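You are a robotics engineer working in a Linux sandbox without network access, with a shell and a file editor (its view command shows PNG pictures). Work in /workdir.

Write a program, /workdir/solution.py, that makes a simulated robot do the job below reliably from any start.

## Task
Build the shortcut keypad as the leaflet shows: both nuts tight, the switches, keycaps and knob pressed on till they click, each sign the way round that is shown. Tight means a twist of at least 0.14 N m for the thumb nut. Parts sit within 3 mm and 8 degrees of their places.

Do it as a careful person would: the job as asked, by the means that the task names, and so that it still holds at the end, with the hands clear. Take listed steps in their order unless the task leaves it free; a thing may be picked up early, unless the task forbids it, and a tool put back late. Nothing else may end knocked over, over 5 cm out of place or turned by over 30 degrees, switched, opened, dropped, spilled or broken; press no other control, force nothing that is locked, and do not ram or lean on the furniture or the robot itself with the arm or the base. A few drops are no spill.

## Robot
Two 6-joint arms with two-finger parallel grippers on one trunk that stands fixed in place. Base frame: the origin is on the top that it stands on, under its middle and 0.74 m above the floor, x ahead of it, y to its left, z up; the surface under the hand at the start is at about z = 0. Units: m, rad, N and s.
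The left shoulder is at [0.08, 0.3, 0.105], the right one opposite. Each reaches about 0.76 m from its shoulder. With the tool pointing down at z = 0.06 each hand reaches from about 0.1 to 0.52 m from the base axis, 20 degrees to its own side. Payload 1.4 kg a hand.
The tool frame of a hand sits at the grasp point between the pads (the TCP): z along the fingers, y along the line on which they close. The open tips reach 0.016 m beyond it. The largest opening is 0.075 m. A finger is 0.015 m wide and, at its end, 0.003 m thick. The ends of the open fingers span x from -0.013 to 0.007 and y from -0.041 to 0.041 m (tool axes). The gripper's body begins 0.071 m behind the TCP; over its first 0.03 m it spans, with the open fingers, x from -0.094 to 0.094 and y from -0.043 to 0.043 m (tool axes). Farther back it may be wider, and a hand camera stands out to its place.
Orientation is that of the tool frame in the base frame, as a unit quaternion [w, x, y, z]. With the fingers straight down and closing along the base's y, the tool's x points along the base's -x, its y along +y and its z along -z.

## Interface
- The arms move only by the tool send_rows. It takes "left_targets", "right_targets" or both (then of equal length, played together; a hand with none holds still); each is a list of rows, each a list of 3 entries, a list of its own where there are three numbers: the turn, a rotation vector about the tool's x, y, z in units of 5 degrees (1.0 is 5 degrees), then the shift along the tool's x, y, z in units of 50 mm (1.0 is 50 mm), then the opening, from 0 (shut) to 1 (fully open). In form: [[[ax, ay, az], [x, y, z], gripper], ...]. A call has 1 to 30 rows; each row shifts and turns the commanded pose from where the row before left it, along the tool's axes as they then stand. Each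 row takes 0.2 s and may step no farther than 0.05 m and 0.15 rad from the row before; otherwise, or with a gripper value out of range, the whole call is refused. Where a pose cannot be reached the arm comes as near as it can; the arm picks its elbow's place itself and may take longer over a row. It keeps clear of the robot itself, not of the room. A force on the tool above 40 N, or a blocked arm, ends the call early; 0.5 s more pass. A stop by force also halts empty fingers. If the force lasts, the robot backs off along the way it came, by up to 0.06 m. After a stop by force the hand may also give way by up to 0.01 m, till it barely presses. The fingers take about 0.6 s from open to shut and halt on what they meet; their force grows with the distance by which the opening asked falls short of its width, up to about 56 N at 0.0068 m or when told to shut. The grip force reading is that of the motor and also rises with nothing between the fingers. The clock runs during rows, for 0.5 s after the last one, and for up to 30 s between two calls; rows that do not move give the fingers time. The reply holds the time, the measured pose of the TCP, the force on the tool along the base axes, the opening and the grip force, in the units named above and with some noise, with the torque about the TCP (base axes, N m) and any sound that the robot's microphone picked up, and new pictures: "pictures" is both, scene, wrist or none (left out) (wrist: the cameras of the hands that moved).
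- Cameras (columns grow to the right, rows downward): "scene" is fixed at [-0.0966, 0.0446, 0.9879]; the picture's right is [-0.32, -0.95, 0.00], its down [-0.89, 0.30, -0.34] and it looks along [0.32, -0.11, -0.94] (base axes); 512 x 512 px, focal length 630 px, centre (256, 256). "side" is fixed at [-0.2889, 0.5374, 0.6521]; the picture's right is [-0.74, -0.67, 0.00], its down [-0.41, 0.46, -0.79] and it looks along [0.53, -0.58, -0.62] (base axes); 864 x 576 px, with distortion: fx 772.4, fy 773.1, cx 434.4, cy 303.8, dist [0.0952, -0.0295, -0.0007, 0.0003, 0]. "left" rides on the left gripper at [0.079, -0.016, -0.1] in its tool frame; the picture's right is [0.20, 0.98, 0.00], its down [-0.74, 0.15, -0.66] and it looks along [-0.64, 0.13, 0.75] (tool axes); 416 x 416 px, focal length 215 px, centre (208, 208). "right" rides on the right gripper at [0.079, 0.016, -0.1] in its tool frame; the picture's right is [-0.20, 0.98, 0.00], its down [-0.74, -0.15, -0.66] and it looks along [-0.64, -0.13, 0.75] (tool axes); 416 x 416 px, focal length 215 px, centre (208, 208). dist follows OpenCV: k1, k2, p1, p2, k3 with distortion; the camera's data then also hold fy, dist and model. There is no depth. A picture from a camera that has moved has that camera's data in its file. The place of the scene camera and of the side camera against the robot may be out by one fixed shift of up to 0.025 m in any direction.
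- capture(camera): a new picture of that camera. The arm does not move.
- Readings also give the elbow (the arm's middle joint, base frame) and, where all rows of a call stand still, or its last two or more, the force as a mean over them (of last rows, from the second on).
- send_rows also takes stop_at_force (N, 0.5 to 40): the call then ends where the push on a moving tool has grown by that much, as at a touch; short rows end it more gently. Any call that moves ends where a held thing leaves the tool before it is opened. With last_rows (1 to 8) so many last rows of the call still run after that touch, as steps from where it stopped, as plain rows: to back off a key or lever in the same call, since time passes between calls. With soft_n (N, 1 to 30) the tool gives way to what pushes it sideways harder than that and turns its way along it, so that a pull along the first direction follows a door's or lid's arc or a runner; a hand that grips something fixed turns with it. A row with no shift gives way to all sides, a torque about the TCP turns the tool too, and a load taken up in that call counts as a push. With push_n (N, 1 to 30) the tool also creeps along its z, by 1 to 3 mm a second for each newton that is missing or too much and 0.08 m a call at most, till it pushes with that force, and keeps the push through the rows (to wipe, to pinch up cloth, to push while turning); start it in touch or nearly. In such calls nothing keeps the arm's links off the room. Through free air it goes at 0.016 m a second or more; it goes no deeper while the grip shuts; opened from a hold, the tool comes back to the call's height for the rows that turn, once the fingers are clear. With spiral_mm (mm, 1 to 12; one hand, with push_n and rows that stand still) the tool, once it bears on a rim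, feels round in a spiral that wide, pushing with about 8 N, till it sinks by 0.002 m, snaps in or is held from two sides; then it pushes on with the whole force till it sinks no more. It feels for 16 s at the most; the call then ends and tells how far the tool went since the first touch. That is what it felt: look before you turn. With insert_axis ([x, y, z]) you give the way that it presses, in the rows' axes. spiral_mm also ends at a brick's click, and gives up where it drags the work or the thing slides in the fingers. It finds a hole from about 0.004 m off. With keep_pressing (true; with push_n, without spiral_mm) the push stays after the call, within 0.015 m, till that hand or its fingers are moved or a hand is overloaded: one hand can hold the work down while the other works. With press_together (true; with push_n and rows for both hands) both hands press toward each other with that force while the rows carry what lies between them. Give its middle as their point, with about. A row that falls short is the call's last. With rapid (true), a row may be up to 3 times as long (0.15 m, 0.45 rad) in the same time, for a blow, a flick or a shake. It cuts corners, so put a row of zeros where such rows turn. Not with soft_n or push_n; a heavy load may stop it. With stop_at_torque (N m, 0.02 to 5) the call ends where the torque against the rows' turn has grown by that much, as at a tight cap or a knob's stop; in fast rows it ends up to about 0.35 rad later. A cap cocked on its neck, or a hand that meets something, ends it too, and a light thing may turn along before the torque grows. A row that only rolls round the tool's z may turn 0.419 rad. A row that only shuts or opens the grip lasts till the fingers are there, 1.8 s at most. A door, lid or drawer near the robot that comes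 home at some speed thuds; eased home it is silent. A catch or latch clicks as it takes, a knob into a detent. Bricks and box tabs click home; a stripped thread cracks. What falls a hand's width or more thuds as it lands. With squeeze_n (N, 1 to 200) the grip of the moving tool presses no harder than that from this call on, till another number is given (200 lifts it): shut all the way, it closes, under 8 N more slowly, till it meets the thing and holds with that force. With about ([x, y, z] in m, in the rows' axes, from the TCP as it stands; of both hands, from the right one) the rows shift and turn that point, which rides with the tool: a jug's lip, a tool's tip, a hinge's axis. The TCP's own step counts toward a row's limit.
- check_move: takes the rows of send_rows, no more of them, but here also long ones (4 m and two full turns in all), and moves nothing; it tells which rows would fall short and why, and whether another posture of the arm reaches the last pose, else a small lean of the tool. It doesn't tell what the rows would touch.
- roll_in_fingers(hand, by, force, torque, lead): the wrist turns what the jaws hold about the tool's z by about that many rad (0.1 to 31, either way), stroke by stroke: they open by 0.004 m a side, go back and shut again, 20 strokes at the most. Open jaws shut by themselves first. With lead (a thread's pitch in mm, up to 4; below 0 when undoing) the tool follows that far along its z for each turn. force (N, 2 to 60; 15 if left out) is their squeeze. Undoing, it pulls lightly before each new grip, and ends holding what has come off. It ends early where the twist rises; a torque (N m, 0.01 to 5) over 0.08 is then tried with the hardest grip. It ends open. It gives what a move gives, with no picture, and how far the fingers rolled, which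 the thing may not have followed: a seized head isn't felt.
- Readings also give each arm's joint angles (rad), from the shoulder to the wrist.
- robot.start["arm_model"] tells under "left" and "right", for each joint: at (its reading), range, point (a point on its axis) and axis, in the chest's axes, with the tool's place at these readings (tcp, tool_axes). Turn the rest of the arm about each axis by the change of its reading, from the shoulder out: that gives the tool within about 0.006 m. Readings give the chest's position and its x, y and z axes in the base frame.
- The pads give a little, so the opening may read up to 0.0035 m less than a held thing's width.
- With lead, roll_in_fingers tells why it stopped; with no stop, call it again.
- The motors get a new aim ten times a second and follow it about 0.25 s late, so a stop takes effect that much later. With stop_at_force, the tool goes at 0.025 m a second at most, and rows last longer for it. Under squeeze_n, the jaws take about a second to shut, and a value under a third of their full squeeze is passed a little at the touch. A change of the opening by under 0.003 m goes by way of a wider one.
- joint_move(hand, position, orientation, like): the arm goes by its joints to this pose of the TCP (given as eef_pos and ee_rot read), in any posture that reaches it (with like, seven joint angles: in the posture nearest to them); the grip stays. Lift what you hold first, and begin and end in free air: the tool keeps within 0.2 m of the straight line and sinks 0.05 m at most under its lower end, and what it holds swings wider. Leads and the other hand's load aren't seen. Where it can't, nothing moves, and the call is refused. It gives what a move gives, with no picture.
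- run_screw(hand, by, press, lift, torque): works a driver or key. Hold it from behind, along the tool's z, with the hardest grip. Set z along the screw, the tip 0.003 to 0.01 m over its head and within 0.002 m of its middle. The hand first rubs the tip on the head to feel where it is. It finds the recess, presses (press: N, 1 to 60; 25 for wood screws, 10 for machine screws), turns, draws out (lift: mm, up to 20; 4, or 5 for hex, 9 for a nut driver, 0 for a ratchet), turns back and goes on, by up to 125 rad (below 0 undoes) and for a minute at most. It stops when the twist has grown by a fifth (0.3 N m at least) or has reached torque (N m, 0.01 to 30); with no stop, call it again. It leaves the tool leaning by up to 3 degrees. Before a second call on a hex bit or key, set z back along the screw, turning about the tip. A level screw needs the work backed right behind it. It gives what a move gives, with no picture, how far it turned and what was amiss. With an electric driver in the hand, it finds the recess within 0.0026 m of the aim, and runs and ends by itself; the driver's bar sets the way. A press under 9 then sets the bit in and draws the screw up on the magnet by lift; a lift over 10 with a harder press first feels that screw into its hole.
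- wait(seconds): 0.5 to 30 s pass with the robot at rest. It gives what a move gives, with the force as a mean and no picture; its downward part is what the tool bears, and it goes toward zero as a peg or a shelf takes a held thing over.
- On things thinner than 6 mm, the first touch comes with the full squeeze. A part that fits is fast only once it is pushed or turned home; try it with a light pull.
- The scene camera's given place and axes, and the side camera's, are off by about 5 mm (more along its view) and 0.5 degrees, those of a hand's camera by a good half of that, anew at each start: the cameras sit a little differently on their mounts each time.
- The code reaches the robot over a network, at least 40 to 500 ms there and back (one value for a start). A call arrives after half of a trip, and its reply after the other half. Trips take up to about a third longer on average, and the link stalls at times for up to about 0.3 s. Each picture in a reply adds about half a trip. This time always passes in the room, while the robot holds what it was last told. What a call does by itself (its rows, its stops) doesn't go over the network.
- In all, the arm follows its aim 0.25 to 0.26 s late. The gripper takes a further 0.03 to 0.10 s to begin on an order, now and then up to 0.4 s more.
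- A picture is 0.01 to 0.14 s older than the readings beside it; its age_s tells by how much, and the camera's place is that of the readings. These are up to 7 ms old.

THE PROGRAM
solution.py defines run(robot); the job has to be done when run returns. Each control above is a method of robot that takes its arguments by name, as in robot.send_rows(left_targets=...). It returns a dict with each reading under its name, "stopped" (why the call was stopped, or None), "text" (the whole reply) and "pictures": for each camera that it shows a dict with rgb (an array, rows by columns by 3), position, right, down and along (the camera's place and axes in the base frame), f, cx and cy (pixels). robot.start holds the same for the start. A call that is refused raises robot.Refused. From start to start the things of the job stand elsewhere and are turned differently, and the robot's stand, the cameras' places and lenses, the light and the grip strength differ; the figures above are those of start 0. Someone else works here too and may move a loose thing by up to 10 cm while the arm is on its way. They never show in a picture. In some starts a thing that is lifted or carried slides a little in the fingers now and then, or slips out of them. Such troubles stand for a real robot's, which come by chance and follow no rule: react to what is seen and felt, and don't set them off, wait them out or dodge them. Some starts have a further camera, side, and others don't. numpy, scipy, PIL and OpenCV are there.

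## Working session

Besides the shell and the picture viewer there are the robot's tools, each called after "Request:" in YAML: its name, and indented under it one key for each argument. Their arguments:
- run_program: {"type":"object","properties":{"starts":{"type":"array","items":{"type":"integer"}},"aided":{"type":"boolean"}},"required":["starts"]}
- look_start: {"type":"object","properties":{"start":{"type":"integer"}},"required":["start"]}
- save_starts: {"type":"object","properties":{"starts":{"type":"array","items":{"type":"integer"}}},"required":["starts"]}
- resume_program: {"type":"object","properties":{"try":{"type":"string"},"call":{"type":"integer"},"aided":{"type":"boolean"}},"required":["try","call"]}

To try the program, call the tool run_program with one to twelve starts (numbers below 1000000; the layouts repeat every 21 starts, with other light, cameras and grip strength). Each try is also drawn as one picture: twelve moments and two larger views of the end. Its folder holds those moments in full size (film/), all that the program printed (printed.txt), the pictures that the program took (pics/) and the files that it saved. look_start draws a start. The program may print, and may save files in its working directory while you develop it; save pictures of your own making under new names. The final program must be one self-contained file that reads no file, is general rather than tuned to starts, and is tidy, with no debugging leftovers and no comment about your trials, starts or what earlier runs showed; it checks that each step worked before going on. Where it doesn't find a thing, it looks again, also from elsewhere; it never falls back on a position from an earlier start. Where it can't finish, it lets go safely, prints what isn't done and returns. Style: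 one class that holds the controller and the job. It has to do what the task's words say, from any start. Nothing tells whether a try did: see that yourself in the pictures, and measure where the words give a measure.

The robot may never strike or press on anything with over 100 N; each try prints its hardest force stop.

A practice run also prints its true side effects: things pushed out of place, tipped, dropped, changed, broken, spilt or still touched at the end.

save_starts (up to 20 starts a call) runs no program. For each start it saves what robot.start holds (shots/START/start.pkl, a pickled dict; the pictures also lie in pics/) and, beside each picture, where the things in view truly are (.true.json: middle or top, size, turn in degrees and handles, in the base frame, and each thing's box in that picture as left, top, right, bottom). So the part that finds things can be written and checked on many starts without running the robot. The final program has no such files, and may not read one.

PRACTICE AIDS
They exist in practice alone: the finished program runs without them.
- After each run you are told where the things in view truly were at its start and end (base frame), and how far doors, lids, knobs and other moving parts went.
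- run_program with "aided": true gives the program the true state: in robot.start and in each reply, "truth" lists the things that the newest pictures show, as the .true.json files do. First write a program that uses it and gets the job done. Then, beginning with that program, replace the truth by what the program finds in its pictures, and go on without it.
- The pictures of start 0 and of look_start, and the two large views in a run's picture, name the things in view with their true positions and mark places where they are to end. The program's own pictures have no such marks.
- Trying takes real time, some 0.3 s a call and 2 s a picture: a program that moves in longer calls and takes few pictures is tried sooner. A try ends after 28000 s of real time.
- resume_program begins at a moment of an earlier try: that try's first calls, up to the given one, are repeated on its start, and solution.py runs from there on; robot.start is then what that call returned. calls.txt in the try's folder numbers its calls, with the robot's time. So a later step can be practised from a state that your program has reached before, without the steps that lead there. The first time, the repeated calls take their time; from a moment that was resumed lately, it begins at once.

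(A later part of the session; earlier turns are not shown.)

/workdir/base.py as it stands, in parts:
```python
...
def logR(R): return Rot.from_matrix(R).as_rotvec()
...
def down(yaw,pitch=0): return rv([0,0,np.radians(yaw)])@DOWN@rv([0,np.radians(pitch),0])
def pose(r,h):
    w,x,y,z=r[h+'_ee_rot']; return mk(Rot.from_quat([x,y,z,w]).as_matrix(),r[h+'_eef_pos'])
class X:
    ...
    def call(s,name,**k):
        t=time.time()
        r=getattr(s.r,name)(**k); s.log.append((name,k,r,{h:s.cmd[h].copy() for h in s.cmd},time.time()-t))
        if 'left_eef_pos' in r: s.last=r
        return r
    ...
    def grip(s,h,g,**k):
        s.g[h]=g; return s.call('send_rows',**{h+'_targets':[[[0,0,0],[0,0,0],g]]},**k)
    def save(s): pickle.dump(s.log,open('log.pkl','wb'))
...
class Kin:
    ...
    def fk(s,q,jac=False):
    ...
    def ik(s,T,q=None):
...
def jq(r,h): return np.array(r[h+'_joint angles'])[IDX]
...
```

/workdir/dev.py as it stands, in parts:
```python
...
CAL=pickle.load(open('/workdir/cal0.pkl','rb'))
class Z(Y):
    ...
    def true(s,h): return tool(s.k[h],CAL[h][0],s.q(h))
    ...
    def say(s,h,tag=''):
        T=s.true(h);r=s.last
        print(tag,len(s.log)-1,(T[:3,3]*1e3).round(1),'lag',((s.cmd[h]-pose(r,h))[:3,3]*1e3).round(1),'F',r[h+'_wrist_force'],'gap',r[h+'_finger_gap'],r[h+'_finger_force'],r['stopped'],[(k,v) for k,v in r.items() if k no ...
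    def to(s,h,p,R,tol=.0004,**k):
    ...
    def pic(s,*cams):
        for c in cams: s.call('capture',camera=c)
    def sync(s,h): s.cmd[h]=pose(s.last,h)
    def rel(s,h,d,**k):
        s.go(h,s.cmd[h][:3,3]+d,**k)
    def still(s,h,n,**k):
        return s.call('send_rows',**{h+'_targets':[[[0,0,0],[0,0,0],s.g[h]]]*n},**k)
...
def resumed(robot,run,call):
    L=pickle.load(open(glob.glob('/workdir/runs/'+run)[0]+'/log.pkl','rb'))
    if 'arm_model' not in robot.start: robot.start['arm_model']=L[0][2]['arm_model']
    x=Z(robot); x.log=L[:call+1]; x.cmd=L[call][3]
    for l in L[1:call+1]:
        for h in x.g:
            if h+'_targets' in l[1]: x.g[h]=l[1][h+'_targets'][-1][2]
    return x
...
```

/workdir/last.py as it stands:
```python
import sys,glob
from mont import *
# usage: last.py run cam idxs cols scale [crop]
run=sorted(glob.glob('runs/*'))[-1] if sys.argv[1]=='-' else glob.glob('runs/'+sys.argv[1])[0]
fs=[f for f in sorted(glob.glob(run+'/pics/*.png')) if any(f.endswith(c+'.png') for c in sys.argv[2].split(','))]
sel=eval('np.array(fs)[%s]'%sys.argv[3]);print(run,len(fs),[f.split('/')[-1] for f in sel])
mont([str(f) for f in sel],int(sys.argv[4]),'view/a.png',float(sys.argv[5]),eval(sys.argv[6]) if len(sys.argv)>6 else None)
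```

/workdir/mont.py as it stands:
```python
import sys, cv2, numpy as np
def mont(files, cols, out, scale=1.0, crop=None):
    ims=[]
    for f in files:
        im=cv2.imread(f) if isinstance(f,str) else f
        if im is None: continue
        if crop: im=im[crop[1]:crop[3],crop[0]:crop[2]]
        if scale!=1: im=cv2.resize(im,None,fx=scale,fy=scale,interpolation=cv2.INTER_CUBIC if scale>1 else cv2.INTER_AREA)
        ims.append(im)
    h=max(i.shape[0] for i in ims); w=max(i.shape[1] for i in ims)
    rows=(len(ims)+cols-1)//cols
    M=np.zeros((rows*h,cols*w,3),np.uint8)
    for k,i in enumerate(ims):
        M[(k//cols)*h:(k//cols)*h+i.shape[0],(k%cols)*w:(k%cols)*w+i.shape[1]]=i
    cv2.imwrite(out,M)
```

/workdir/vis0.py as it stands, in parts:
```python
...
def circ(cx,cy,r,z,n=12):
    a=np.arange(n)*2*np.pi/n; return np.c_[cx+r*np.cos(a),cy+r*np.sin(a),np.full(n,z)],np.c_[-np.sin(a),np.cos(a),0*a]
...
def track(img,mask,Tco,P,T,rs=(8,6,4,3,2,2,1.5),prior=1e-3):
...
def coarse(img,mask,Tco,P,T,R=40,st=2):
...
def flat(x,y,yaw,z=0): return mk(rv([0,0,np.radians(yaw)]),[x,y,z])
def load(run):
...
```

View /workdir/view/a.png

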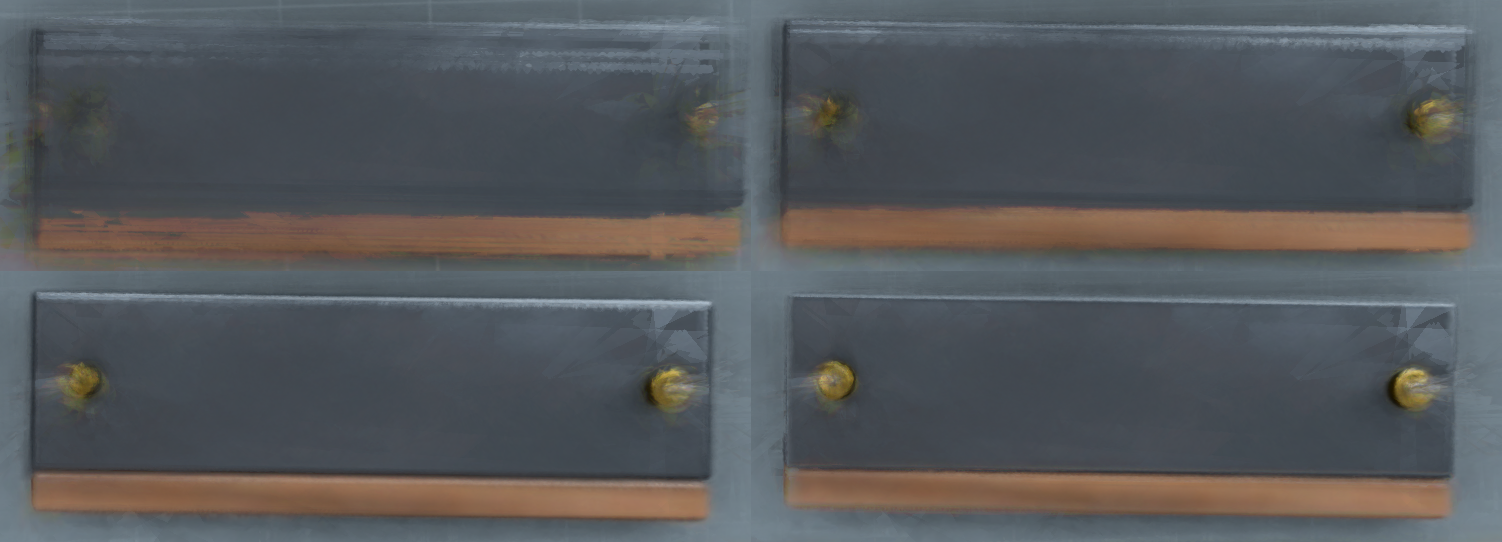

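```bash
cd /workdir
cat >> dev.py <<'E'
xs=np.arange(-.06,.061,.024)
PLATE=cat([box(0,0,.214,.048,0,.005)]+[box(x,0,.0144,.0144,0,.001) for x in xs]+[circ(x,0,.0028,0,8) for x in(-.095,.095)])
BOARD=cat([box(0,0,.21,.044,0,.004)]+[box(x,.013,.0045,.003,0) for x in xs]+[box(x,0,.003,.003,0) for x in xs[:5]]+[circ(x,0,.0065,0.001,12) for x in(-.095,.095)])
KP=flat(.2090,-.0187,-92.8)
def inhand(x,h,mod,G):
    x.pic(h);img=x.log[-1][2]['pictures'][h]['rgb'].astype(np.float32);Xc=CAL[h][1];mask=np.ones((416,416),bool)
    b=max((track(img,mask,M,*mod) for M in coarse(img,mask,inv(Xc)@G,*mod)),key=lambda o:o[1]);G=Xc@b[0];W=inv(KP)@x.true(h)@G
    print(' inhand',int(b[1]),(G[:3,3]*1e3).round(1),np.degrees(logR(G[:3,:3]@DOWN.T)).round(2),'holes',(W@[-.095,0,0,1]*1e3).round(1)[:3],(W@[.095,0,0,1]*1e3).round(1)[:3])
    return G
def toT(x,h,T,tol=.0004): x.to(h,T[:3,3],T[:3,:3],tol)
E
cat > solution.py <<'E'
import sys; sys.path.insert(0,'/workdir')
from dev import *
def run(robot):
    x=Z(robot); h='left'
    try:
      for mod,p,yaw,z,g in((BOARD,[.297,-.03],-90,.021,.75),(PLATE,[.3693,-.031],-85,.023,.82)):
        x.g[h]=g;R=down(yaw)
        x.to(h,p+[.06],R,.002)
        x.to(h,p+[z],R,.001)
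        x.grip(h,0,squeeze_n=25); x.say(h,'grip')
        x.to(h,p+[.07],R,.002)
        G=inhand(x,h,mod,mk(DOWN,[-.02,0,.009]))
        toT(x,h,KP@flat(0,0,0,.06)@inv(G),.002)
        toT(x,h,KP@flat(0,0,0,.045)@inv(G))
        G=inhand(x,h,mod,G)
        for i in range(6):
            x.rel(h,[0,0,-.006],step=.002,stop_at_force=8); x.say(h,'down'); st=x.last['stopped']; G=inhand(x,h,mod,G)
            if st: break
        x.sync(h);x.grip(h,g); x.say(h,'open')
        x.rel(h,[0,0,.04]); x.say(h,'up'); inhand(x,h,mod,inv(x.true(h))@KP@flat(0,0,0,.02))
    finally: x.save()
E
```

```text
(no output)
```

Request:
run_program:
  starts: [0]

```text
start 0: the program crashed; ended at 66 s after 61 calls; force stops 0; side effects: kp plate is still touched; kp plate does not stay where it was left; picture: runs/008_start0/film.png
truly, at the start (base frame, m): keypad base middle [0.202, -0.019, 0.019], turned -92.0 degrees; circuit board middle [0.297, -0.05, 0.019], turned -90.0 degrees; switch plate middle [0.371, -0.051, 0.012], turned -85.0 degrees; thumb nut middle [0.233, 0.14, 0.007], turned -83.0 degrees; thumb nut middle [0.014, 0.071, 0.007], turned 162.0 degrees; red key switch middle [0.007, 0.189, 0.008], turned -52.0 degrees; blue key switch middle [0.358, 0.239, 0.008], turned 14.0 degrees; yellow key switch middle [0.068, 0.091, 0.008], turned -13.0 degrees; green key switch middle [0.037, 0.137, 0.008], turned -5.0 degrees; brown key switch middle [0.084, 0.023, 0.008], turned -74.0 degrees; teal keycap middle [0.093, -0.043, 0.006], turned 22.0 degrees; orange keycap middle [0.052, -0.096, 0.006], turned -179.0 degrees; purple keycap middle [0.203, -0.235, 0.006], turned 2.0 degrees; pink keycap middle [0.155, -0.318, 0.006], turned 169.0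 degrees; cream keycap middle [0.202, -0.295, 0.006], turned 50.0 degrees; knurled knob middle [0.401, -0.263, 0.009], turned 60.0 degrees
truly, at the end (base frame, m): keypad base middle [0.202, -0.019, 0.019], turned -92.0 degrees; circuit board middle [0.209, -0.019, 0.027], turned -92.0 degrees; switch plate middle [0.372, -0.054, 0.062], turned -84.0 degrees; thumb nut middle [0.233, 0.14, 0.007], turned -83.0 degrees; thumb nut middle [0.014, 0.071, 0.007], turned 162.0 degrees; red key switch middle [0.007, 0.189, 0.008], turned -52.0 degrees; blue key switch middle [0.358, 0.239, 0.008], turned 14.0 degrees; yellow key switch middle [0.068, 0.091, 0.008], turned -13.0 degrees; green key switch middle [0.037, 0.137, 0.008], turned -5.0 degrees; brown key switch middle [0.084, 0.023, 0.008], turned -74.0 degrees; teal keycap middle [0.093, -0.043, 0.006], turned 22.0 degrees; orange keycap middle [0.052, -0.096, 0.006], turned -179.0 degrees; purple keycap middle [0.203, -0.235, 0.006], turned 2.0 degrees; pink keycap middle [0.155, -0.318, 0.006], turned 169.0 degrees; cream keycap middle [0.202, -0.295, 0.006], turned 50.0 degrees; knurled knob middle [0.401, -0.263, 0.009], turned 60.0 degrees
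6] lag [ 0.1  0.1 -5. ] F [-1.0, -0.9, 0.5] gap 0.0431 20.6 None []
 inhand 180 [-17.8  -0.2   9.4] [1.65 0.3  0.41] holes [-94.9  -0.2  32.4] [95.1  0.  32.1]
down 34 [210.2  -1.   35.9] lag [-0.3  0.1 -5.3] F [0.5, 0.3, -0.1] gap 0.0431 20.2 None []
 inhand 156 [-17.8  -0.3   8.7] [-4.73  1.28  0.51] holes [-94.9   0.1  29.2] [95.   0.3 25.3]
down 36 [210.   -0.9  29. ] lag [-0.   0.1 -4.4] F [0.0, -0.1, 2.8] gap 0.0431 20.7 None []
 inhand 183 [-17.7  -0.2   9.3] [2.11 0.32 0.37] holes [-95.1   0.   20. ] [94.9  0.4 19.7]
down 38 [210.3  -0.8  28.8] lag [ -0.4   0.  -10.2] F [0.5, 0.0, 6.8] gap 0.0431 20.1 None []
 inhand 180 [-17.7  -0.2   9.3] [2.08 0.33 0.38] holes [-95.3   0.3  19.7] [94.7  0.9 19.6]
open 40 [210.1  -0.7  29.2] lag [ 0.3 -0.1 -0.4] F [0.0, 0.8, 0.1] gap 0.0565 0.1 None []
up 41 [209.2   1.6  50.2] lag [ 1.  -2.7 18.8] F [-0.8, 0.6, -1.1] gap 0.0565 0.1 None []
 inhand 190 [-20.2   0.5  29.5] [ 1.63 -1.25  0.38] holes [-95.7  -0.   20.3] [94.3  0.1 20.3]
to i1 e0.4 44 [368.9 -30.9  60.2] lag [0.6 1.1 6.6] F [-1.7, 3.0, -1.5] gap 0.0613 0.1 None []
to i7 e0.5 52 [369.2 -31.4  22.7] lag [ 0.6 -0.4 13.8] F [0.5, -1.4, -1.0] gap 0.0613 0.0 None []
grip 53 [368.3 -29.6  20.2] lag [ 1.6 -2.2 16.4] F [-0.7, 1.0, 0.0] gap 0.048 21.8 None []
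to i6 e1.3 60 [370.  -32.   70.1] lag [ 1.2  0.8 31.3] F [-0.5, 0.5, -1.9] gap 0.048 22.1 None []
 inhand 198 [-21.2   0.2   5.4] [ 0.2  -0.32 -0.54] holes [-67.6 150.9  63.5] [120.5 178.2  66.2]
Traceback (most recent call last):
  File "solution.py", line 13, in run
    toT(x,h,KP@flat(0,0,0,.06)@inv(G),.002)
    ~~~^^^^^^^^^^^^^^^^^^^^^^^^^^^^^^^^^^^^
  File "/workdir/dev.py", line 51, in toT
    def toT(x,h,T,tol=.0004): x.to(h,T[:3,3],T[:3,:3],tol)
                              ~~~~^^^^^^^^^^^^^^^^^^^^^^^^
  File "/workdir/dev.py", line 18, in to
    if np.linalg.norm(M[:3,3]-s.cmd[h][:3,3])>.06 or np.linalg.norm(logR(M[:3,:3].T@s.cmd[h][:3,:3]))>.3: s.goj(h,M[:3,3],M[:3,:3])
                                                                                                          ~~~~~^^^^^^^^^^^^^^^^^^^^
  File "/workdir/base.py", line 79, in goj
    Ts=[K.fk(q0+(q1-q0)*i/n) for i in range(n+1)]
                 ~~^~~
TypeError: unsupported operand type(s) for -: 'float' and 'NoneType'
```

```bash
cd /workdir; cut -c1-150 $(ls -d runs/* | tail -1)/printed.txt | head -26
```

```text
to i1 e0.5 2 [297.  -30.4  59.7] lag [ 0.9 -1.3 -1.7] F [0.0, -0.5, -0.5] gap 0.0562 0.0 None []
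to i3 e0.8 6 [297.2 -30.7  20.8] lag [ 0.2 -0.8 -2.3] F [-2.1, 2.4, 0.3] gap 0.0562 0.0 None []
grip 7 [297.5 -31.5  21.2] lag [-0.1 -0.  -2.7] F [-1.0, 0.6, 0.0] gap 0.0431 20.8 None []
to i3 e1.0 11 [296.6 -29.1  70.1] lag [ 0.2 -0.4  5.7] F [0.3, -1.9, 0.6] gap 0.0431 20.3 None []
 inhand 176 [-17.9  -0.2   9.6] [0.82 0.06 0.43] holes [-70.9  84.9  60.9] [118.9  92.4  60. ]
to i2 e1.7 15 [ 2.096e+02 -1.000e-01  6.810e+01] lag [ 0.3 -3.   7.9] F [-0.3, 0.2, -1.6] gap 0.0431 20.4 None []
to i9 e1.0 26 [209.9  -1.8  54.6] lag [-0.2  0.8 -0. ] F [0.2, -0.1, -0.4] gap 0.0431 20.7 None []
 inhand 183 [-17.8  -0.2   9.3] [1.83 0.2  0.42] holes [-94.2  -0.   45.6] [95.8  0.2 45.2]
down 28 [209.4  -1.4  51.6] lag [ 0.3  0.4 -3. ] F [1.2, -1.8, -0.1] gap 0.0431 20.9 None []
 inhand 183 [-17.8  -0.2   9.4] [1.61 0.18 0.42] holes [-94.5  -0.5  42.5] [95.5 -0.2 42.1]
down 30 [209.7  -1.   46.5] lag [ 0.1  0.1 -3.9] F [0.5, -0.1, 1.2] gap 0.0431 20.5 None []
 inhand 182 [-17.8  -0.2   9.4] [1.49 0.29 0.42] holes [-94.8  -0.3  37.4] [95.2 -0.  36.9]
down 32 [209.7  -1.   41.6] lag [ 0.1  0.1 -5. ] F [-1.0, -0.9, 0.5] gap 0.0431 20.6 None []
 inhand 180 [-17.8  -0.2   9.4] [1.65 0.3  0.41] holes [-94.9  -0.2  32.4] [95.1  0.  32.1]
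down 34 [210.2  -1.   35.9] lag [-0.3  0.1 -5.3] F [0.5, 0.3, -0.1] gap 0.0431 20.2 None []
 inhand 156 [-17.8  -0.3   8.7] [-4.73  1.28  0.51] holes [-94.9   0.1  29.2] [95.   0.3 25.3]
down 36 [210.   -0.9  29. ] lag [-0.   0.1 -4.4] F [0.0, -0.1, 2.8] gap 0.0431 20.7 None []
 inhand 183 [-17.7  -0.2   9.3] [2.11 0.32 0.37] holes [-95.1   0.   20. ] [94.9  0.4 19.7]
down 38 [210.3  -0.8  28.8] lag [ -0.4   0.  -10.2] F [0.5, 0.0, 6.8] gap 0.0431 20.1 None []
 inhand 180 [-17.7  -0.2   9.3] [2.08 0.33 0.38] holes [-95.3   0.3  19.7] [94.7  0.9 19.6]
open 40 [210.1  -0.7  29.2] lag [ 0.3 -0.1 -0.4] F [0.0, 0.8, 0.1] gap 0.0565 0.1 None []
up 41 [209.2   1.6  50.2] lag [ 1.  -2.7 18.8] F [-0.8, 0.6, -1.1] gap 0.0565 0.1 None []
 inhand 190 [-20.2   0.5  29.5] [ 1.63 -1.25  0.38] holes [-95.7  -0.   20.3] [94.3  0.1 20.3]
to i1 e0.4 44 [368.9 -30.9  60.2] lag [0.6 1.1 6.6] F [-1.7, 3.0, -1.5] gap 0.0613 0.1 None []
to i7 e0.5 52 [369.2 -31.4  22.7] lag [ 0.6 -0.4 13.8] F [0.5, -1.4, -1.0] gap 0.0613 0.0 None []
grip 53 [368.3 -29.6  20.2] lag [ 1.6 -2.2 16.4] F [-0.7, 1.0, 0.0] gap 0.048 21.8 None []
```

```bash
cd /workdir; cat > t7.py <<'E'
from vis0 import *
np.set_printoptions(linewidth=250,suppress=True)
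for run,N in [('runs/004_start0',999),('runs/004_start21',999),('runs/008_start0',39)]:
  L=pickle.load(open(run+'/log.pkl','rb'))[:N]
  for h in('left','right'):
    K=Kin(L[0][2],h);D=[];Tq=[]
    for l in L[1:]:
        if h+'_targets' not in l[1]: continue
        r=l[2];q=K.ik(pose(r,h),jq(r,h));qc=K.ik(l[3][h],q);J=K.fk(q,True)[1]
        D.append(qc-q);Tq.append(-J.T@np.r_[r[h+'_wrist_force'],r[h+'_ft_torque']])
    if not D: continue
    D=np.array(D);Tq=np.array(Tq)
    o=[]
    for j in range(6):
        a=np.polyfit(D[:,j],Tq[:,j],1);o.append((a[0].round(1),a[1].round(2),np.std(Tq[:,j]-np.polyval(a,D[:,j])).round(3),np.std(Tq[:,j]).round(3)))
    print(h,np.array(o).T)
    if N==39: print(D[-3:].round(4),Tq[-3:].round(2))
E
python3 t7.py
```

```text
left [[  5.     -8.     21.2   -13.9     3.2     2.3  ]
 [ -0.     -0.08   -0.19   -0.12    0.01   -0.   ]
 [  0.168   0.255   0.345   0.275   0.076   0.046]
 [  0.168   0.268   0.414   0.296   0.078   0.047]]
right [[  3.5    -9.     32.8   -14.6    -0.3     2.2  ]
 [  0.02   -0.03   -0.09   -0.06   -0.01    0.   ]
 [  0.182   0.199   0.299   0.298   0.087   0.051]
 [  0.183   0.216   0.443   0.314   0.087   0.053]]
left [[  5.3    -8.1    27.9   -25.1     1.3     1.4  ]
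 [ -0.01   -0.06   -0.11   -0.1     0.      0.   ]
 [  0.171   0.228   0.322   0.254   0.082   0.045]
 [  0.173   0.244   0.427   0.308   0.083   0.045]]
right [[16.    -6.7   26.9   -5.9   -1.9    2.6  ]
 [ 0.06  -0.02  -0.07  -0.    -0.02   0.   ]
 [ 0.164  0.219  0.324  0.274  0.091  0.045]
 [ 0.178  0.227  0.399  0.276  0.091  0.049]]
left [[ 22.9    14.     42.8   -11.9    -6.2     3.7  ]
 [ -0.11    0.01    0.01   -0.07    0.05   -0.02 ]
 [  0.193   0.471   0.39    0.346   0.089   0.029]
 [  0.197   0.498   0.544   0.359   0.092   0.037]]
[[ 0.0039  0.0085  0.0107 -0.0152  0.0074  0.0047]
 [ 0.0028  0.0101  0.005  -0.0091  0.0066  0.0036]
 [ 0.0037  0.0183  0.0173 -0.0279  0.0059  0.0031]] [[ 0.21 -0.06 -0.07 -0.04 -0.15  0.01]
 [-0.02  0.93  0.66 -0.03  0.02  0.01]
 [ 0.17  2.19  1.51 -0.15 -0.13  0.  ]]
```

```bash
cd /workdir; cat > solution.py <<'E'
import sys; sys.path.insert(0,'/workdir')
from dev import *
def run(robot):
    x=Z(robot); h='left'; K=x.k[h]
    try:
        x.g[h]=0
        x.to(h,[.3,.1,.06],down(-60),.003)
        for i in range(6): x.still(h,1)
        q=K.ik(x.cmd[h])
        for j,st in((0,.002),(1,.004),(2,.004),(3,.004),(4,.003),(5,.003)):
            for d in [1]*10+[-1]*16+[1]*8:
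                q[j]+=d*st;T=K.fk(q);x.go(h,T[:3,3],T[:3,:3])
            q[j]-=2*st
        x.to(h,[.3,.1,.025],down(-60),.001)
        x.rel(h,[0,0,-.025],step=.002,stop_at_force=3);x.say(h,'touch');x.sync(h)
        x.still(h,3);x.say(h,'still')
        for d in [1]*7+[-1]*8:
            x.rel(h,[0,0,-.005*d],still=2);x.say(h,'press')
            if x.last['stopped']: x.sync(h)
        x.pic(h)
        for n in(10,20):
            x.still(h,15,push_n=n);x.say(h,'push');x.still(h,3);x.say(h,'after')
    finally: x.save()
E
```

```text
(no output)
```

Request:
run_program:
  starts: [0]

```text
start 0: the program ran to its end; ended at 218 s after 236 calls; force stops 0; side effects: none; picture: runs/009_start0/film.png
truly, at the start (base frame, m): keypad base middle [0.202, -0.019, 0.019], turned -92.0 degrees; circuit board middle [0.297, -0.05, 0.019], turned -90.0 degrees; switch plate middle [0.371, -0.051, 0.012], turned -85.0 degrees; thumb nut middle [0.233, 0.14, 0.007], turned -83.0 degrees; thumb nut middle [0.014, 0.071, 0.007], turned 162.0 degrees; red key switch middle [0.007, 0.189, 0.008], turned -52.0 degrees; blue key switch middle [0.358, 0.239, 0.008], turned 14.0 degrees; yellow key switch middle [0.068, 0.091, 0.008], turned -13.0 degrees; green key switch middle [0.037, 0.137, 0.008], turned -5.0 degrees; brown key switch middle [0.084, 0.023, 0.008], turned -74.0 degrees; teal keycap middle [0.093, -0.043, 0.006], turned 22.0 degrees; orange keycap middle [0.052, -0.096, 0.006], turned -179.0 degrees; purple keycap middle [0.203, -0.235, 0.006], turned 2.0 degrees; pink keycap middle [0.155, -0.318, 0.006], turned 169.0 degrees; cream keycap middle [0.202, -0.295, 0.006], turned 50.0 degrees; knurled knob middle [0.401, -0.263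, 0.009], turned 60.0 degrees
truly, at the end (base frame, m): keypad base middle [0.202, -0.019, 0.019], turned -92.0 degrees; circuit board middle [0.297, -0.05, 0.019], turned -90.0 degrees; switch plate middle [0.371, -0.051, 0.012], turned -85.0 degrees; thumb nut middle [0.233, 0.14, 0.007], turned -83.0 degrees; thumb nut middle [0.014, 0.071, 0.007], turned 162.0 degrees; red key switch middle [0.007, 0.189, 0.008], turned -52.0 degrees; blue key switch middle [0.358, 0.239, 0.008], turned 14.0 degrees; yellow key switch middle [0.068, 0.091, 0.008], turned -13.0 degrees; green key switch middle [0.037, 0.137, 0.008], turned -5.0 degrees; brown key switch middle [0.084, 0.023, 0.008], turned -74.0 degrees; teal keycap middle [0.093, -0.043, 0.006], turned 22.0 degrees; orange keycap middle [0.052, -0.096, 0.006], turned -179.0 degrees; purple keycap middle [0.203, -0.235, 0.006], turned 2.0 degrees; pink keycap middle [0.155, -0.318, 0.006], turned 169.0 degrees; cream keycap middle [0.202, -0.295, 0.006], turned 50.0 degrees; knurled knob middle [0.401, -0.263, 0.009], turned 60.0 degrees
g [-1.8  0.3  2.9] F [1.0, -0.9, 0.6] gap 0.0002 42.6 None []
to i1 e0.7 214 [299.7  99.5  25.1] lag [-0.5  1.4 -5.3] F [0.6, -0.9, -0.1] gap 0.0002 42.5 None []
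touch 215 [298.6 100.8  15.4] lag [  0.7   0.1 -20.6] F [-0.9, 0.5, -0.1] gap 0.0002 43.2 stopped in row 7 (left hand): the force on the tool changed by as much as was asked; the commanded pose now lies on the row's line, as far along as the tool got [('stopped in row 7 (left hand)', "the force on the tool changed by as much as was asked; the commanded pose now lies on the row's line, as far along as the tool got")]
still 216 [298.6 100.7  15.4] lag [0.  0.1 0. ] F [-0.6, 0.5, 0.7] gap 0.0002 43.1 None []
press 217 [299.  100.   14.5] lag [-0.4  0.8 -4.1] F [0.5, -0.4, 2.5] gap 0.0002 43.1 None []
press 218 [299.4 100.3  14.3] lag [-0.8  0.5 -8.9] F [0.2, -1.3, 6.4] gap 0.0002 43.1 None []
press 219 [299.4 100.2  14. ] lag [ -0.8   0.6 -13.6] F [0.6, -0.8, 9.1] gap 0.0002 43.2 None []
press 220 [299.1 100.2  13.8] lag [ -0.5   0.6 -18.4] F [0.9, -1.7, 13.6] gap 0.0002 43.4 None []
press 221 [298.9 100.   13.5] lag [ -0.3   0.8 -23.1] F [-0.1, -1.1, 16.1] gap 0.0002 43.0 None []
press 222 [299.2 100.2  13.3] lag [ -0.6   0.6 -27.9] F [0.8, -1.4, 18.0] gap 0.0002 43.0 None []
press 223 [299.2 100.2  13. ] lag [ -0.6   0.6 -32.6] F [-0.6, -1.8, 21.8] gap 0.0002 42.8 None []
press 224 [299.3 100.4  13.3] lag [ -0.7   0.4 -27.9] F [0.2, -1.9, 17.6] gap 0.0002 43.1 None []
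press 225 [299.3 100.4  13.6] lag [ -0.7   0.4 -23.2] F [1.2, -0.3, 14.0] gap 0.0002 42.9 None []
press 226 [299.1 100.4  13.9] lag [ -0.5   0.4 -18.5] F [0.3, -0.7, 11.8] gap 0.0002 42.9 None []
press 227 [299.2 100.5  14.2] lag [ -0.6   0.3 -13.8] F [1.0, -0.9, 8.4] gap 0.0002 43.1 None []
press 228 [299.2 100.6  14.4] lag [-0.6  0.2 -9. ] F [-2.0, -0.2, 6.2] gap 0.0002 43.5 None []
press 229 [299.1 100.4  14.7] lag [-0.5  0.4 -4.3] F [0.0, 1.4, 2.0] gap 0.0002 43.2 None []
press 230 [297.9 101.1  15.3] lag [ 0.7 -0.3  0.1] F [-0.5, 0.1, -0.3] gap 0.0002 42.9 None []
press 231 [297.4 101.9  18. ] lag [ 1.2 -1.1  2.5] F [-0.5, 0.8, -0.3] gap 0.0002 43.1 None []
push 233 [300.1  98.7  13.9] lag [-1.6  2.1  6.5] F [-1.1, -1.6, 9.6] gap 0.0002 43.3 None []
after 234 [300.1  98.7  13.9] lag [-1.6  2.1  6.5] F [0.6, -0.8, 10.6] gap 0.0002 43.6 None []
push 235 [299.9  98.8  13.1] lag [-1.4  2.1  7.2] F [-0.2, -1.8, 20.4] gap 0.0002 43.2 None []
after 236 [299.9  98.8  13.1] lag [-1.4  2.1  7.2] F [0.1, -1.1, 21.0] gap 0.0002 42.9 None []
```

```bash
cd /workdir; R=$(ls -d runs/* | tail -1); cut -c1-250 $R/printed.txt | head -8; cat >> base.py <<'E'
def qest(K,r,h):
    q=jq(r,h);M=pose(r,h);T,J,_,_=K.fk(q,True);e=np.r_[M[:3,3]-T[:3,3],logR(M[:3,:3]@T[:3,:3].T)];W=np.r_[[1/5e-5]*3,[1/6e-4]*3]
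    A=J*W[:,None];return q+np.linalg.solve(A.T@A+np.eye(6)/5e-4**2,A.T@(e*W))
E
cat > t4.py <<E
from vis0 import *
np.set_printoptions(linewidth=250,suppress=True)
L=pickle.load(open('$R/log.pkl','rb'));h='left';K=Kin(L[0][2],h)
L=[l for l in L[1:] if 'left_eef_pos' in l[2]]
q=np.array([qest(K,l[2],h) for l in L]);qc=np.array([K.ik(l[3][h],qq) for l,qq in zip(L,q)])
im=np.full((900,1300,3),255,np.uint8);n=212
for j in range(6):
    for a,c in((q,(255,0,0)),(qc,(0,0,255))):
        pts=np.c_[np.arange(n)*6+10,90+j*145-(a[:n,j]-qc[3,j])*2000].astype(np.int32)
        cv2.polylines(im,[pts],False,c,1)
        for p in pts: cv2.circle(im,tuple(p.tolist()),1,c,-1)
cv2.imwrite('view/a.png',im)
for l,a,b in list(zip(L,q,qc))[-20:-4]:
    r=l[2];J=K.fk(a,True)[1];print(((b-a)*1e3).round(1),(-J.T@np.r_[r[h+'_mean force'],r[h+'_ft_torque']]).round(2),r[h+'_mean force'],r[h+'_ft_torque'])
E
python3 t4.py
```

```text
to i1 e0.8 2 [300.6  99.5  59.9] lag [-1.8  0.3  2.9] F [1.0, -0.9, 0.6] gap 0.0002 42.6 None []
to i1 e0.7 214 [299.7  99.5  25.1] lag [-0.5  1.4 -5.3] F [0.6, -0.9, -0.1] gap 0.0002 42.5 None []
touch 215 [298.6 100.8  15.4] lag [  0.7   0.1 -20.6] F [-0.9, 0.5, -0.1] gap 0.0002 43.2 stopped in row 7 (left hand): the force on the tool changed by as much as was asked; the commanded pose now lies on the row's line, as far along as the tool got
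still 216 [298.6 100.7  15.4] lag [0.  0.1 0. ] F [-0.6, 0.5, 0.7] gap 0.0002 43.1 None []
press 217 [299.  100.   14.5] lag [-0.4  0.8 -4.1] F [0.5, -0.4, 2.5] gap 0.0002 43.1 None []
press 218 [299.4 100.3  14.3] lag [-0.8  0.5 -8.9] F [0.2, -1.3, 6.4] gap 0.0002 43.1 None []
press 219 [299.4 100.2  14. ] lag [ -0.8   0.6 -13.6] F [0.6, -0.8, 9.1] gap 0.0002 43.2 None []
press 220 [299.1 100.2  13.8] lag [ -0.5   0.6 -18.4] F [0.9, -1.7, 13.6] gap 0.0002 43.4 None []
[ 0.   0.3 -0.2  0.3  0.6  0.5] [-0.01 -0.06 -0.25 -0.18  0.01 -0.02] [-0.62, 0.45, 0.02] [0.0, 0.0, 0.01]
[ -0.5   5.4  10.6 -13.5   1.2   0.3] [ 0.06  0.96  0.62 -0.17 -0.05  0.01] [0.07, 0.22, 3.41] [0.01, 0.03, -0.01]
[  0.8  13.   20.6 -30.4   0.9   0.9] [-0.24  2.06  1.65 -0.06  0.02  0.02] [0.25, -1.09, 6.95] [0.05, 0.02, -0.04]
[  0.7  20.1  31.1 -48.3   1.    0.8] [-0.11  2.79  2.13 -0.18 -0.03  0.  ] [0.45, -0.83, 9.52] [0.05, 0.05, -0.01]
[  0.2  28.5  40.2 -65.8   1.2   0.5] [-0.3   3.95  3.14 -0.12  0.04  0.02] [0.67, -1.72, 13.25] [0.03, 0.06, -0.04]
[ -1.5  36.7  49.1 -82.7  -0.8  -1.4] [-0.16  4.79  3.52 -0.44 -0.07 -0.02] [0.43, -1.06, 16.56] [0.09, 0.09, 0.0]
[ -0.3  50.1  52.2 -93.7  -0.6  -0.9] [-0.26  5.42  3.79 -0.66 -0.02 -0.05] [-0.28, -0.9, 18.93] [0.09, 0.1, 0.01]
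[  -0.6   58.4   61.2 -111.6   -1.2   -1. ] [-0.39  6.09  4.34 -0.72 -0.   -0.03] [-0.19, -1.4, 21.35] [0.15, 0.15, -0.02]
[ -0.1  50.   52.2 -93.9  -1.5  -0.8] [-0.25  4.81  3.46 -0.53 -0.08 -0.04] [-0.03, -1.08, 16.82] [0.15, 0.07, 0.01]
[ -0.1  41.9  42.9 -76.1  -1.5  -0.8] [-0.25  4.12  2.96 -0.45 -0.03 -0.01] [-0.05, -0.93, 14.38] [0.1, 0.08, -0.02]
[ -0.4  34.1  33.5 -59.1  -1.3  -0.9] [-0.15  3.4   2.57 -0.26 -0.   -0.03] [0.36, -1.0, 11.74] [0.06, 0.09, 0.01]
[ -0.1  26.5  23.5 -41.2  -1.5  -0.8] [-0.22  2.47  1.83 -0.24 -0.01  0.01] [0.0, -0.83, 8.64] [0.09, 0.05, -0.03]
[  0.   18.8  13.5 -23.9  -1.5  -0.7] [-0.07  1.54  0.94 -0.33 -0.07  0.01] [-0.37, 0.13, 5.58] [0.07, 0.01, -0.02]
[-0.4 11.2  3.8 -7.  -1.3 -0.9] [-0.02  0.47  0.07 -0.26 -0.05 -0.04] [-0.79, 0.53, 1.82] [0.03, -0.06, 0.02]
[-1.2  5.5 -7.5  5.4 -0.9 -1.2] [ 0.   -0.1  -0.42 -0.28  0.   -0.01] [-0.95, 0.88, -0.06] [-0.02, -0.02, -0.01]
[ -0.4  -1.  -10.    7.2  -0.8   0.3] [-0.08 -0.19 -0.43 -0.26  0.06 -0.04] [-1.03, 0.51, -0.29] [0.0, 0.01, 0.01]
```

View /workdir/view/a.png

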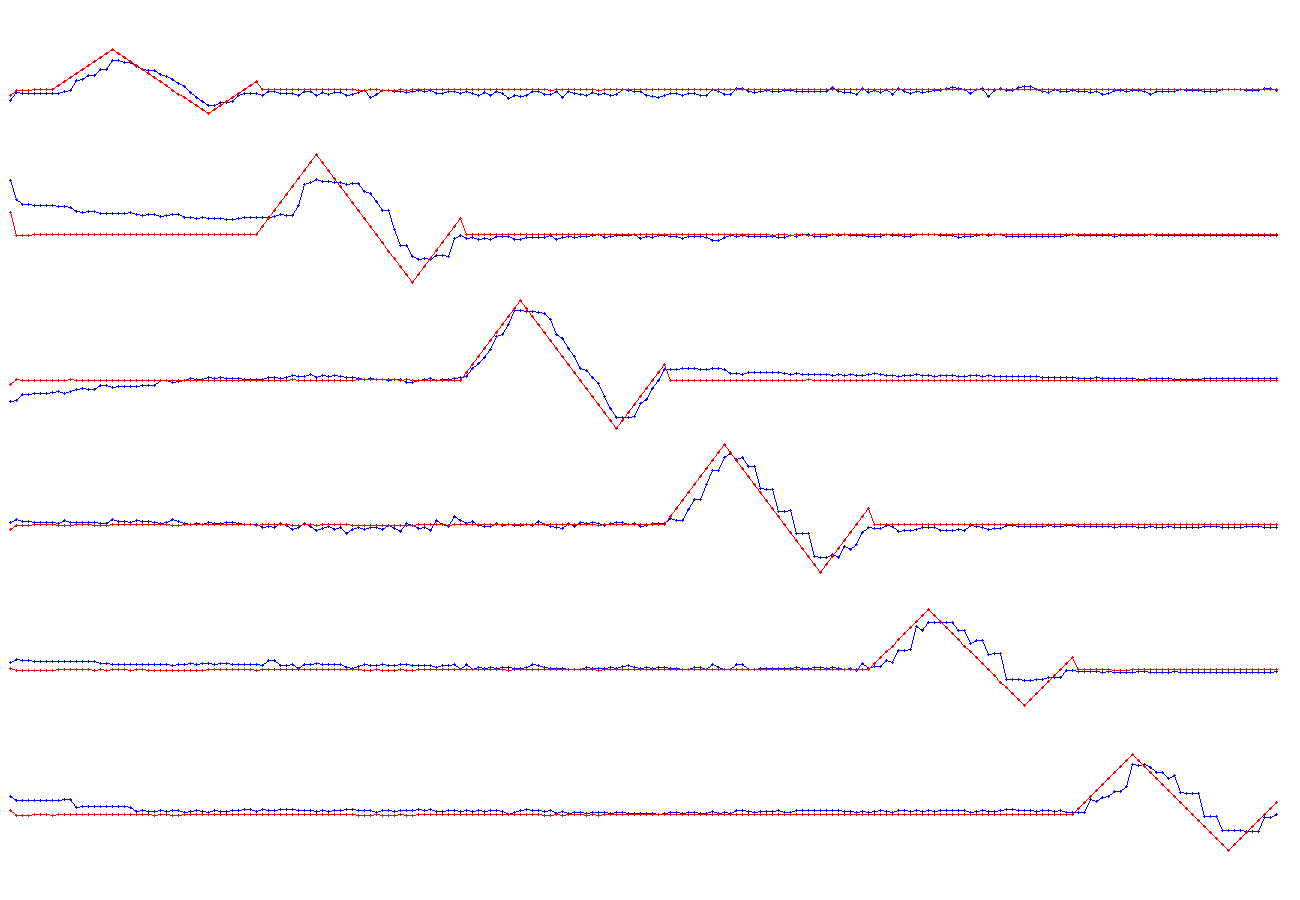

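```bash
cd /workdir
cat > solution.py <<'E'
import sys; sys.path.insert(0,'/workdir')
from dev import *
def run(robot):
    x=Z(robot); h='left'; K=x.k[h]; rng=np.random.default_rng(1); out={}
    def path(qs):
        rows=sum([x.rows(h,K.fk(q),n=1) for q in qs],[]);x.call('send_rows',left_targets=rows)
    try:
        x.g[h]=.3
        for trial in range(4):
          T=mk(down([-60,-90,-90,-20][trial]),[[.3,.1,.06],[.22,0,.06],[.24,.2,.06],[.36,.25,.06]][trial])
          for name in('plain','reapp','reapp_small','dither','dither_small','kick'):
            T[:3,3]+=rng.uniform(-.004,.004,3)
            x.goj(h,T[:3,3]+rng.uniform(-.01,.01,3)+[0,0,.02],T[:3,:3]);qd=K.ik(T);qc=qd.copy();es=[]
            sg=np.array([1,-1,-1,1,1,1.])
            for i in range(6):
                if name=='plain': path([qc])
                if name=='reapp': path([qc+sg*[.015,.04,.04,.03,.03,.03]]*2+[qc+sg*[.015,.04,.04,.03,.03,.03]*f for f in(.66,.33,0,0)])
                if name=='reapp_small': path([qc+sg*[.008,.025,.025,.02,.02,.02]]*2+[qc,qc])
                if name=='dither': path([qc+sg*[.012,.03,.03,.02,.02,.02]*f for f in(1,1,-.8,-.8,.65,.65,-.5,-.5,.35,.35,-.2,-.2,0)])
                if name=='dither_small': path([qc+sg*[.012,.03,.03,.02,.02,.02]*f for f in(1,-1,.9,-.8,.7,-.6,.5,-.4,.3,-.2,0)])
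                if name=='kick': path([qc+(np.sign(qd-q)*[.004,.012,.012,.008,.008,.008]*(abs(qd-q)>.001) if i else 0),qc])
                q=qest(K,x.last,h);M=K.fk(q);es.append(np.linalg.norm((M-T)[:2,3])*1e3)
                qc=qc+(qd-q)*(1 if name!='kick' else .5)
            out.setdefault(name,[]).append(es)
        for k,v in out.items(): print(k,np.array(v).round(1).tolist())
    finally: x.save()
E
```

```text
(no output)
```

Request:
run_program:
  starts: [0,3]

```text
start 0: the program ran to its end; ended at 298 s after 168 calls; force stops 0; side effects: none; picture: runs/010_start0/film.png
truly, at the start (base frame, m): keypad base middle [0.202, -0.019, 0.019], turned -92.0 degrees; circuit board middle [0.297, -0.05, 0.019], turned -90.0 degrees; switch plate middle [0.371, -0.051, 0.012], turned -85.0 degrees; thumb nut middle [0.233, 0.14, 0.007], turned -83.0 degrees; thumb nut middle [0.014, 0.071, 0.007], turned 162.0 degrees; red key switch middle [0.007, 0.189, 0.008], turned -52.0 degrees; blue key switch middle [0.358, 0.239, 0.008], turned 14.0 degrees; yellow key switch middle [0.068, 0.091, 0.008], turned -13.0 degrees; green key switch middle [0.037, 0.137, 0.008], turned -5.0 degrees; brown key switch middle [0.084, 0.023, 0.008], turned -74.0 degrees; teal keycap middle [0.093, -0.043, 0.006], turned 22.0 degrees; orange keycap middle [0.052, -0.096, 0.006], turned -179.0 degrees; purple keycap middle [0.203, -0.235, 0.006], turned 2.0 degrees; pink keycap middle [0.155, -0.318, 0.006], turned 169.0 degrees; cream keycap middle [0.202, -0.295, 0.006], turned 50.0 degrees; knurled knob middle [0.401, -0.263, 0.009], turned 60.0 degrees
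truly, at the end (base frame, m): keypad base middle [0.202, -0.019, 0.019], turned -92.0 degrees; circuit board middle [0.297, -0.05, 0.019], turned -90.0 degrees; switch plate middle [0.371, -0.051, 0.012], turned -85.0 degrees; thumb nut middle [0.197, 0.22, 0.007], turned -70.0 degrees; thumb nut middle [0.014, 0.071, 0.007], turned 162.0 degrees; red key switch middle [0.007, 0.189, 0.008], turned -52.0 degrees; blue key switch middle [0.358, 0.239, 0.008], turned 14.0 degrees; yellow key switch middle [0.068, 0.091, 0.008], turned -13.0 degrees; green key switch middle [0.037, 0.137, 0.008], turned -5.0 degrees; brown key switch middle [0.084, 0.023, 0.008], turned -74.0 degrees; teal keycap middle [0.093, -0.043, 0.006], turned 22.0 degrees; orange keycap middle [0.052, -0.096, 0.006], turned -179.0 degrees; purple keycap middle [0.203, -0.235, 0.006], turned 2.0 degrees; pink keycap middle [0.155, -0.318, 0.006], turned 169.0 degrees; cream keycap middle [0.202, -0.295, 0.006], turned 50.0 degrees; knurled knob middle [0.401, -0.263, 0.009], turned 60.0 degrees
plain [[0.6, 0.6, 0.3, 0.3, 0.1, 0.5], [2.3, 0.3, 0.4, 0.7, 1.0, 0.6], [1.8, 0.6, 0.4, 0.5, 0.5, 0.3], [3.0, 0.4, 0.1, 0.4, 0.7, 1.5]]
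reapp [[1.2, 0.0, 0.3, 0.3, 0.5, 0.7], [1.0, 0.9, 0.1, 0.6, 0.4, 0.5], [1.4, 0.4, 1.0, 0.3, 0.4, 1.0], [2.8, 0.4, 0.5, 0.2, 0.6, 0.4]]
reapp_small [[0.6, 1.5, 0.8, 0.1, 0.9, 1.2], [1.3, 0.9, 0.6, 0.7, 0.6, 0.1], [1.6, 0.2, 1.0, 0.6, 0.2, 0.5], [3.3, 0.4, 0.1, 0.4, 0.1, 0.2]]
dither [[1.7, 0.7, 0.6, 0.6, 0.9, 1.0], [0.9, 0.8, 1.1, 1.4, 0.4, 0.9], [1.1, 0.9, 0.5, 0.7, 0.8, 0.5], [2.2, 0.4, 0.8, 0.7, 0.7, 1.3]]
dither_small [[1.4, 1.0, 0.6, 0.7, 0.8, 0.7], [1.1, 0.8, 0.8, 1.7, 1.6, 1.1], [0.6, 0.3, 0.7, 1.1, 0.9, 1.0], [2.1, 1.3, 0.8, 0.6, 1.2, 0.3]]
kick [[1.9, 2.6, 0.5, 0.7, 0.4, 1.2], [2.2, 0.4, 0.8, 0.5, 0.7, 1.1], [2.8, 0.9, 1.3, 0.8, 0.5, 0.4], [3.3, 0.3, 0.8, 0.4, 0.5, 0.3]]

start 3: the program ran to its end; ended at 285 s after 168 calls; force stops 0; side effects: none; picture: runs/010_start3/film.png
truly, at the start (base frame, m): keypad base middle [0.215, -0.013, 0.019], turned -87.0 degrees; circuit board middle [0.343, 0.266, 0.009], turned 151.0 degrees; switch plate middle [0.399, -0.056, 0.012], turned -88.0 degrees; thumb nut middle [0.297, 0.13, 0.007], turned -127.0 degrees; thumb nut middle [0.247, 0.15, 0.007], turned -113.0 degrees; red key switch middle [0.347, 0.103, 0.008], turned 162.0 degrees; blue key switch middle [0.14, -0.02, 0.008], turned 60.0 degrees; yellow key switch middle [-0.004, 0.209, 0.008], turned -40.0 degrees; green key switch middle [0.285, 0.035, 0.008], turned -79.0 degrees; brown key switch middle [0.158, 0.153, 0.008], turned 165.0 degrees; teal keycap middle [0.36, -0.271, 0.006], turned -172.0 degrees; orange keycap middle [0.285, 0.07, 0.006], turned 109.0 degrees; purple keycap middle [0.121, -0.098, 0.006], turned 162.0 degrees; pink keycap middle [0.04, -0.077, 0.006], turned 85.0 degrees; cream keycap middle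 [0.248, -0.26, 0.006], turned -138.0 degrees; knurled knob middle [0.15, -0.26, 0.009], turned 16.0 degrees
truly, at the end (base frame, m): keypad base middle [0.215, -0.013, 0.019], turned -87.0 degrees; circuit board middle [0.419, 0.27, 0.009], turned 151.0 degrees; switch plate middle [0.399, -0.056, 0.012], turned -88.0 degrees; thumb nut middle [0.297, 0.13, 0.007], turned -127.0 degrees; thumb nut middle [0.247, 0.15, 0.007], turned -113.0 degrees; red key switch middle [0.347, 0.103, 0.008], turned 162.0 degrees; blue key switch middle [0.14, -0.02, 0.008], turned 60.0 degrees; yellow key switch middle [-0.004, 0.209, 0.008], turned -40.0 degrees; green key switch middle [0.285, 0.035, 0.008], turned -79.0 degrees; brown key switch middle [0.158, 0.153, 0.008], turned 165.0 degrees; teal keycap middle [0.36, -0.271, 0.006], turned -172.0 degrees; orange keycap middle [0.285, 0.07, 0.006], turned 109.0 degrees; purple keycap middle [0.121, -0.098, 0.006], turned 162.0 degrees; pink keycap middle [0.04, -0.077, 0.006], turned 85.0 degrees; cream keycap middle [0.248, -0.26, 0.006], turned -138.0 degrees; knurled knob middle [0.15, -0.26, 0.009], turned 16.0 degrees
plain [[0.2, 0.6, 0.4, 0.7, 0.2, 0.7], [1.7, 1.5, 1.2, 1.2, 0.9, 1.7], [2.6, 0.9, 0.8, 0.8, 0.9, 1.2], [4.3, 1.0, 1.2, 0.4, 0.9, 0.9]]
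reapp [[1.8, 0.7, 0.5, 0.6, 0.6, 0.2], [1.1, 0.4, 0.4, 0.6, 0.8, 1.2], [1.9, 0.4, 0.3, 0.9, 1.0, 0.8], [3.1, 1.6, 1.2, 0.5, 0.6, 0.8]]
reapp_small [[1.2, 1.3, 1.0, 0.8, 0.9, 0.8], [2.0, 1.0, 0.3, 0.6, 1.1, 1.0], [2.7, 1.4, 0.8, 0.3, 0.5, 0.4], [2.9, 0.3, 0.4, 0.4, 0.2, 1.0]]
dither [[1.5, 1.0, 0.9, 1.1, 0.6, 0.2], [2.0, 1.2, 1.5, 2.8, 1.0, 0.7], [0.9, 0.6, 0.5, 0.6, 0.1, 2.0], [1.6, 1.1, 1.3, 1.3, 1.1, 0.6]]
dither_small [[0.6, 0.9, 1.4, 0.6, 1.3, 0.3], [1.9, 1.4, 0.8, 1.4, 0.8, 1.5], [0.9, 0.5, 1.2, 0.6, 1.0, 0.1], [1.1, 0.4, 0.7, 1.2, 0.5, 1.2]]
kick [[3.2, 2.2, 0.3, 0.0, 0.3, 0.7], [2.6, 1.8, 0.6, 1.2, 0.6, 0.5], [3.3, 1.1, 0.8, 0.4, 0.3, 0.5], [3.7, 0.9, 0.4, 0.9, 0.4, 0.2]]
```

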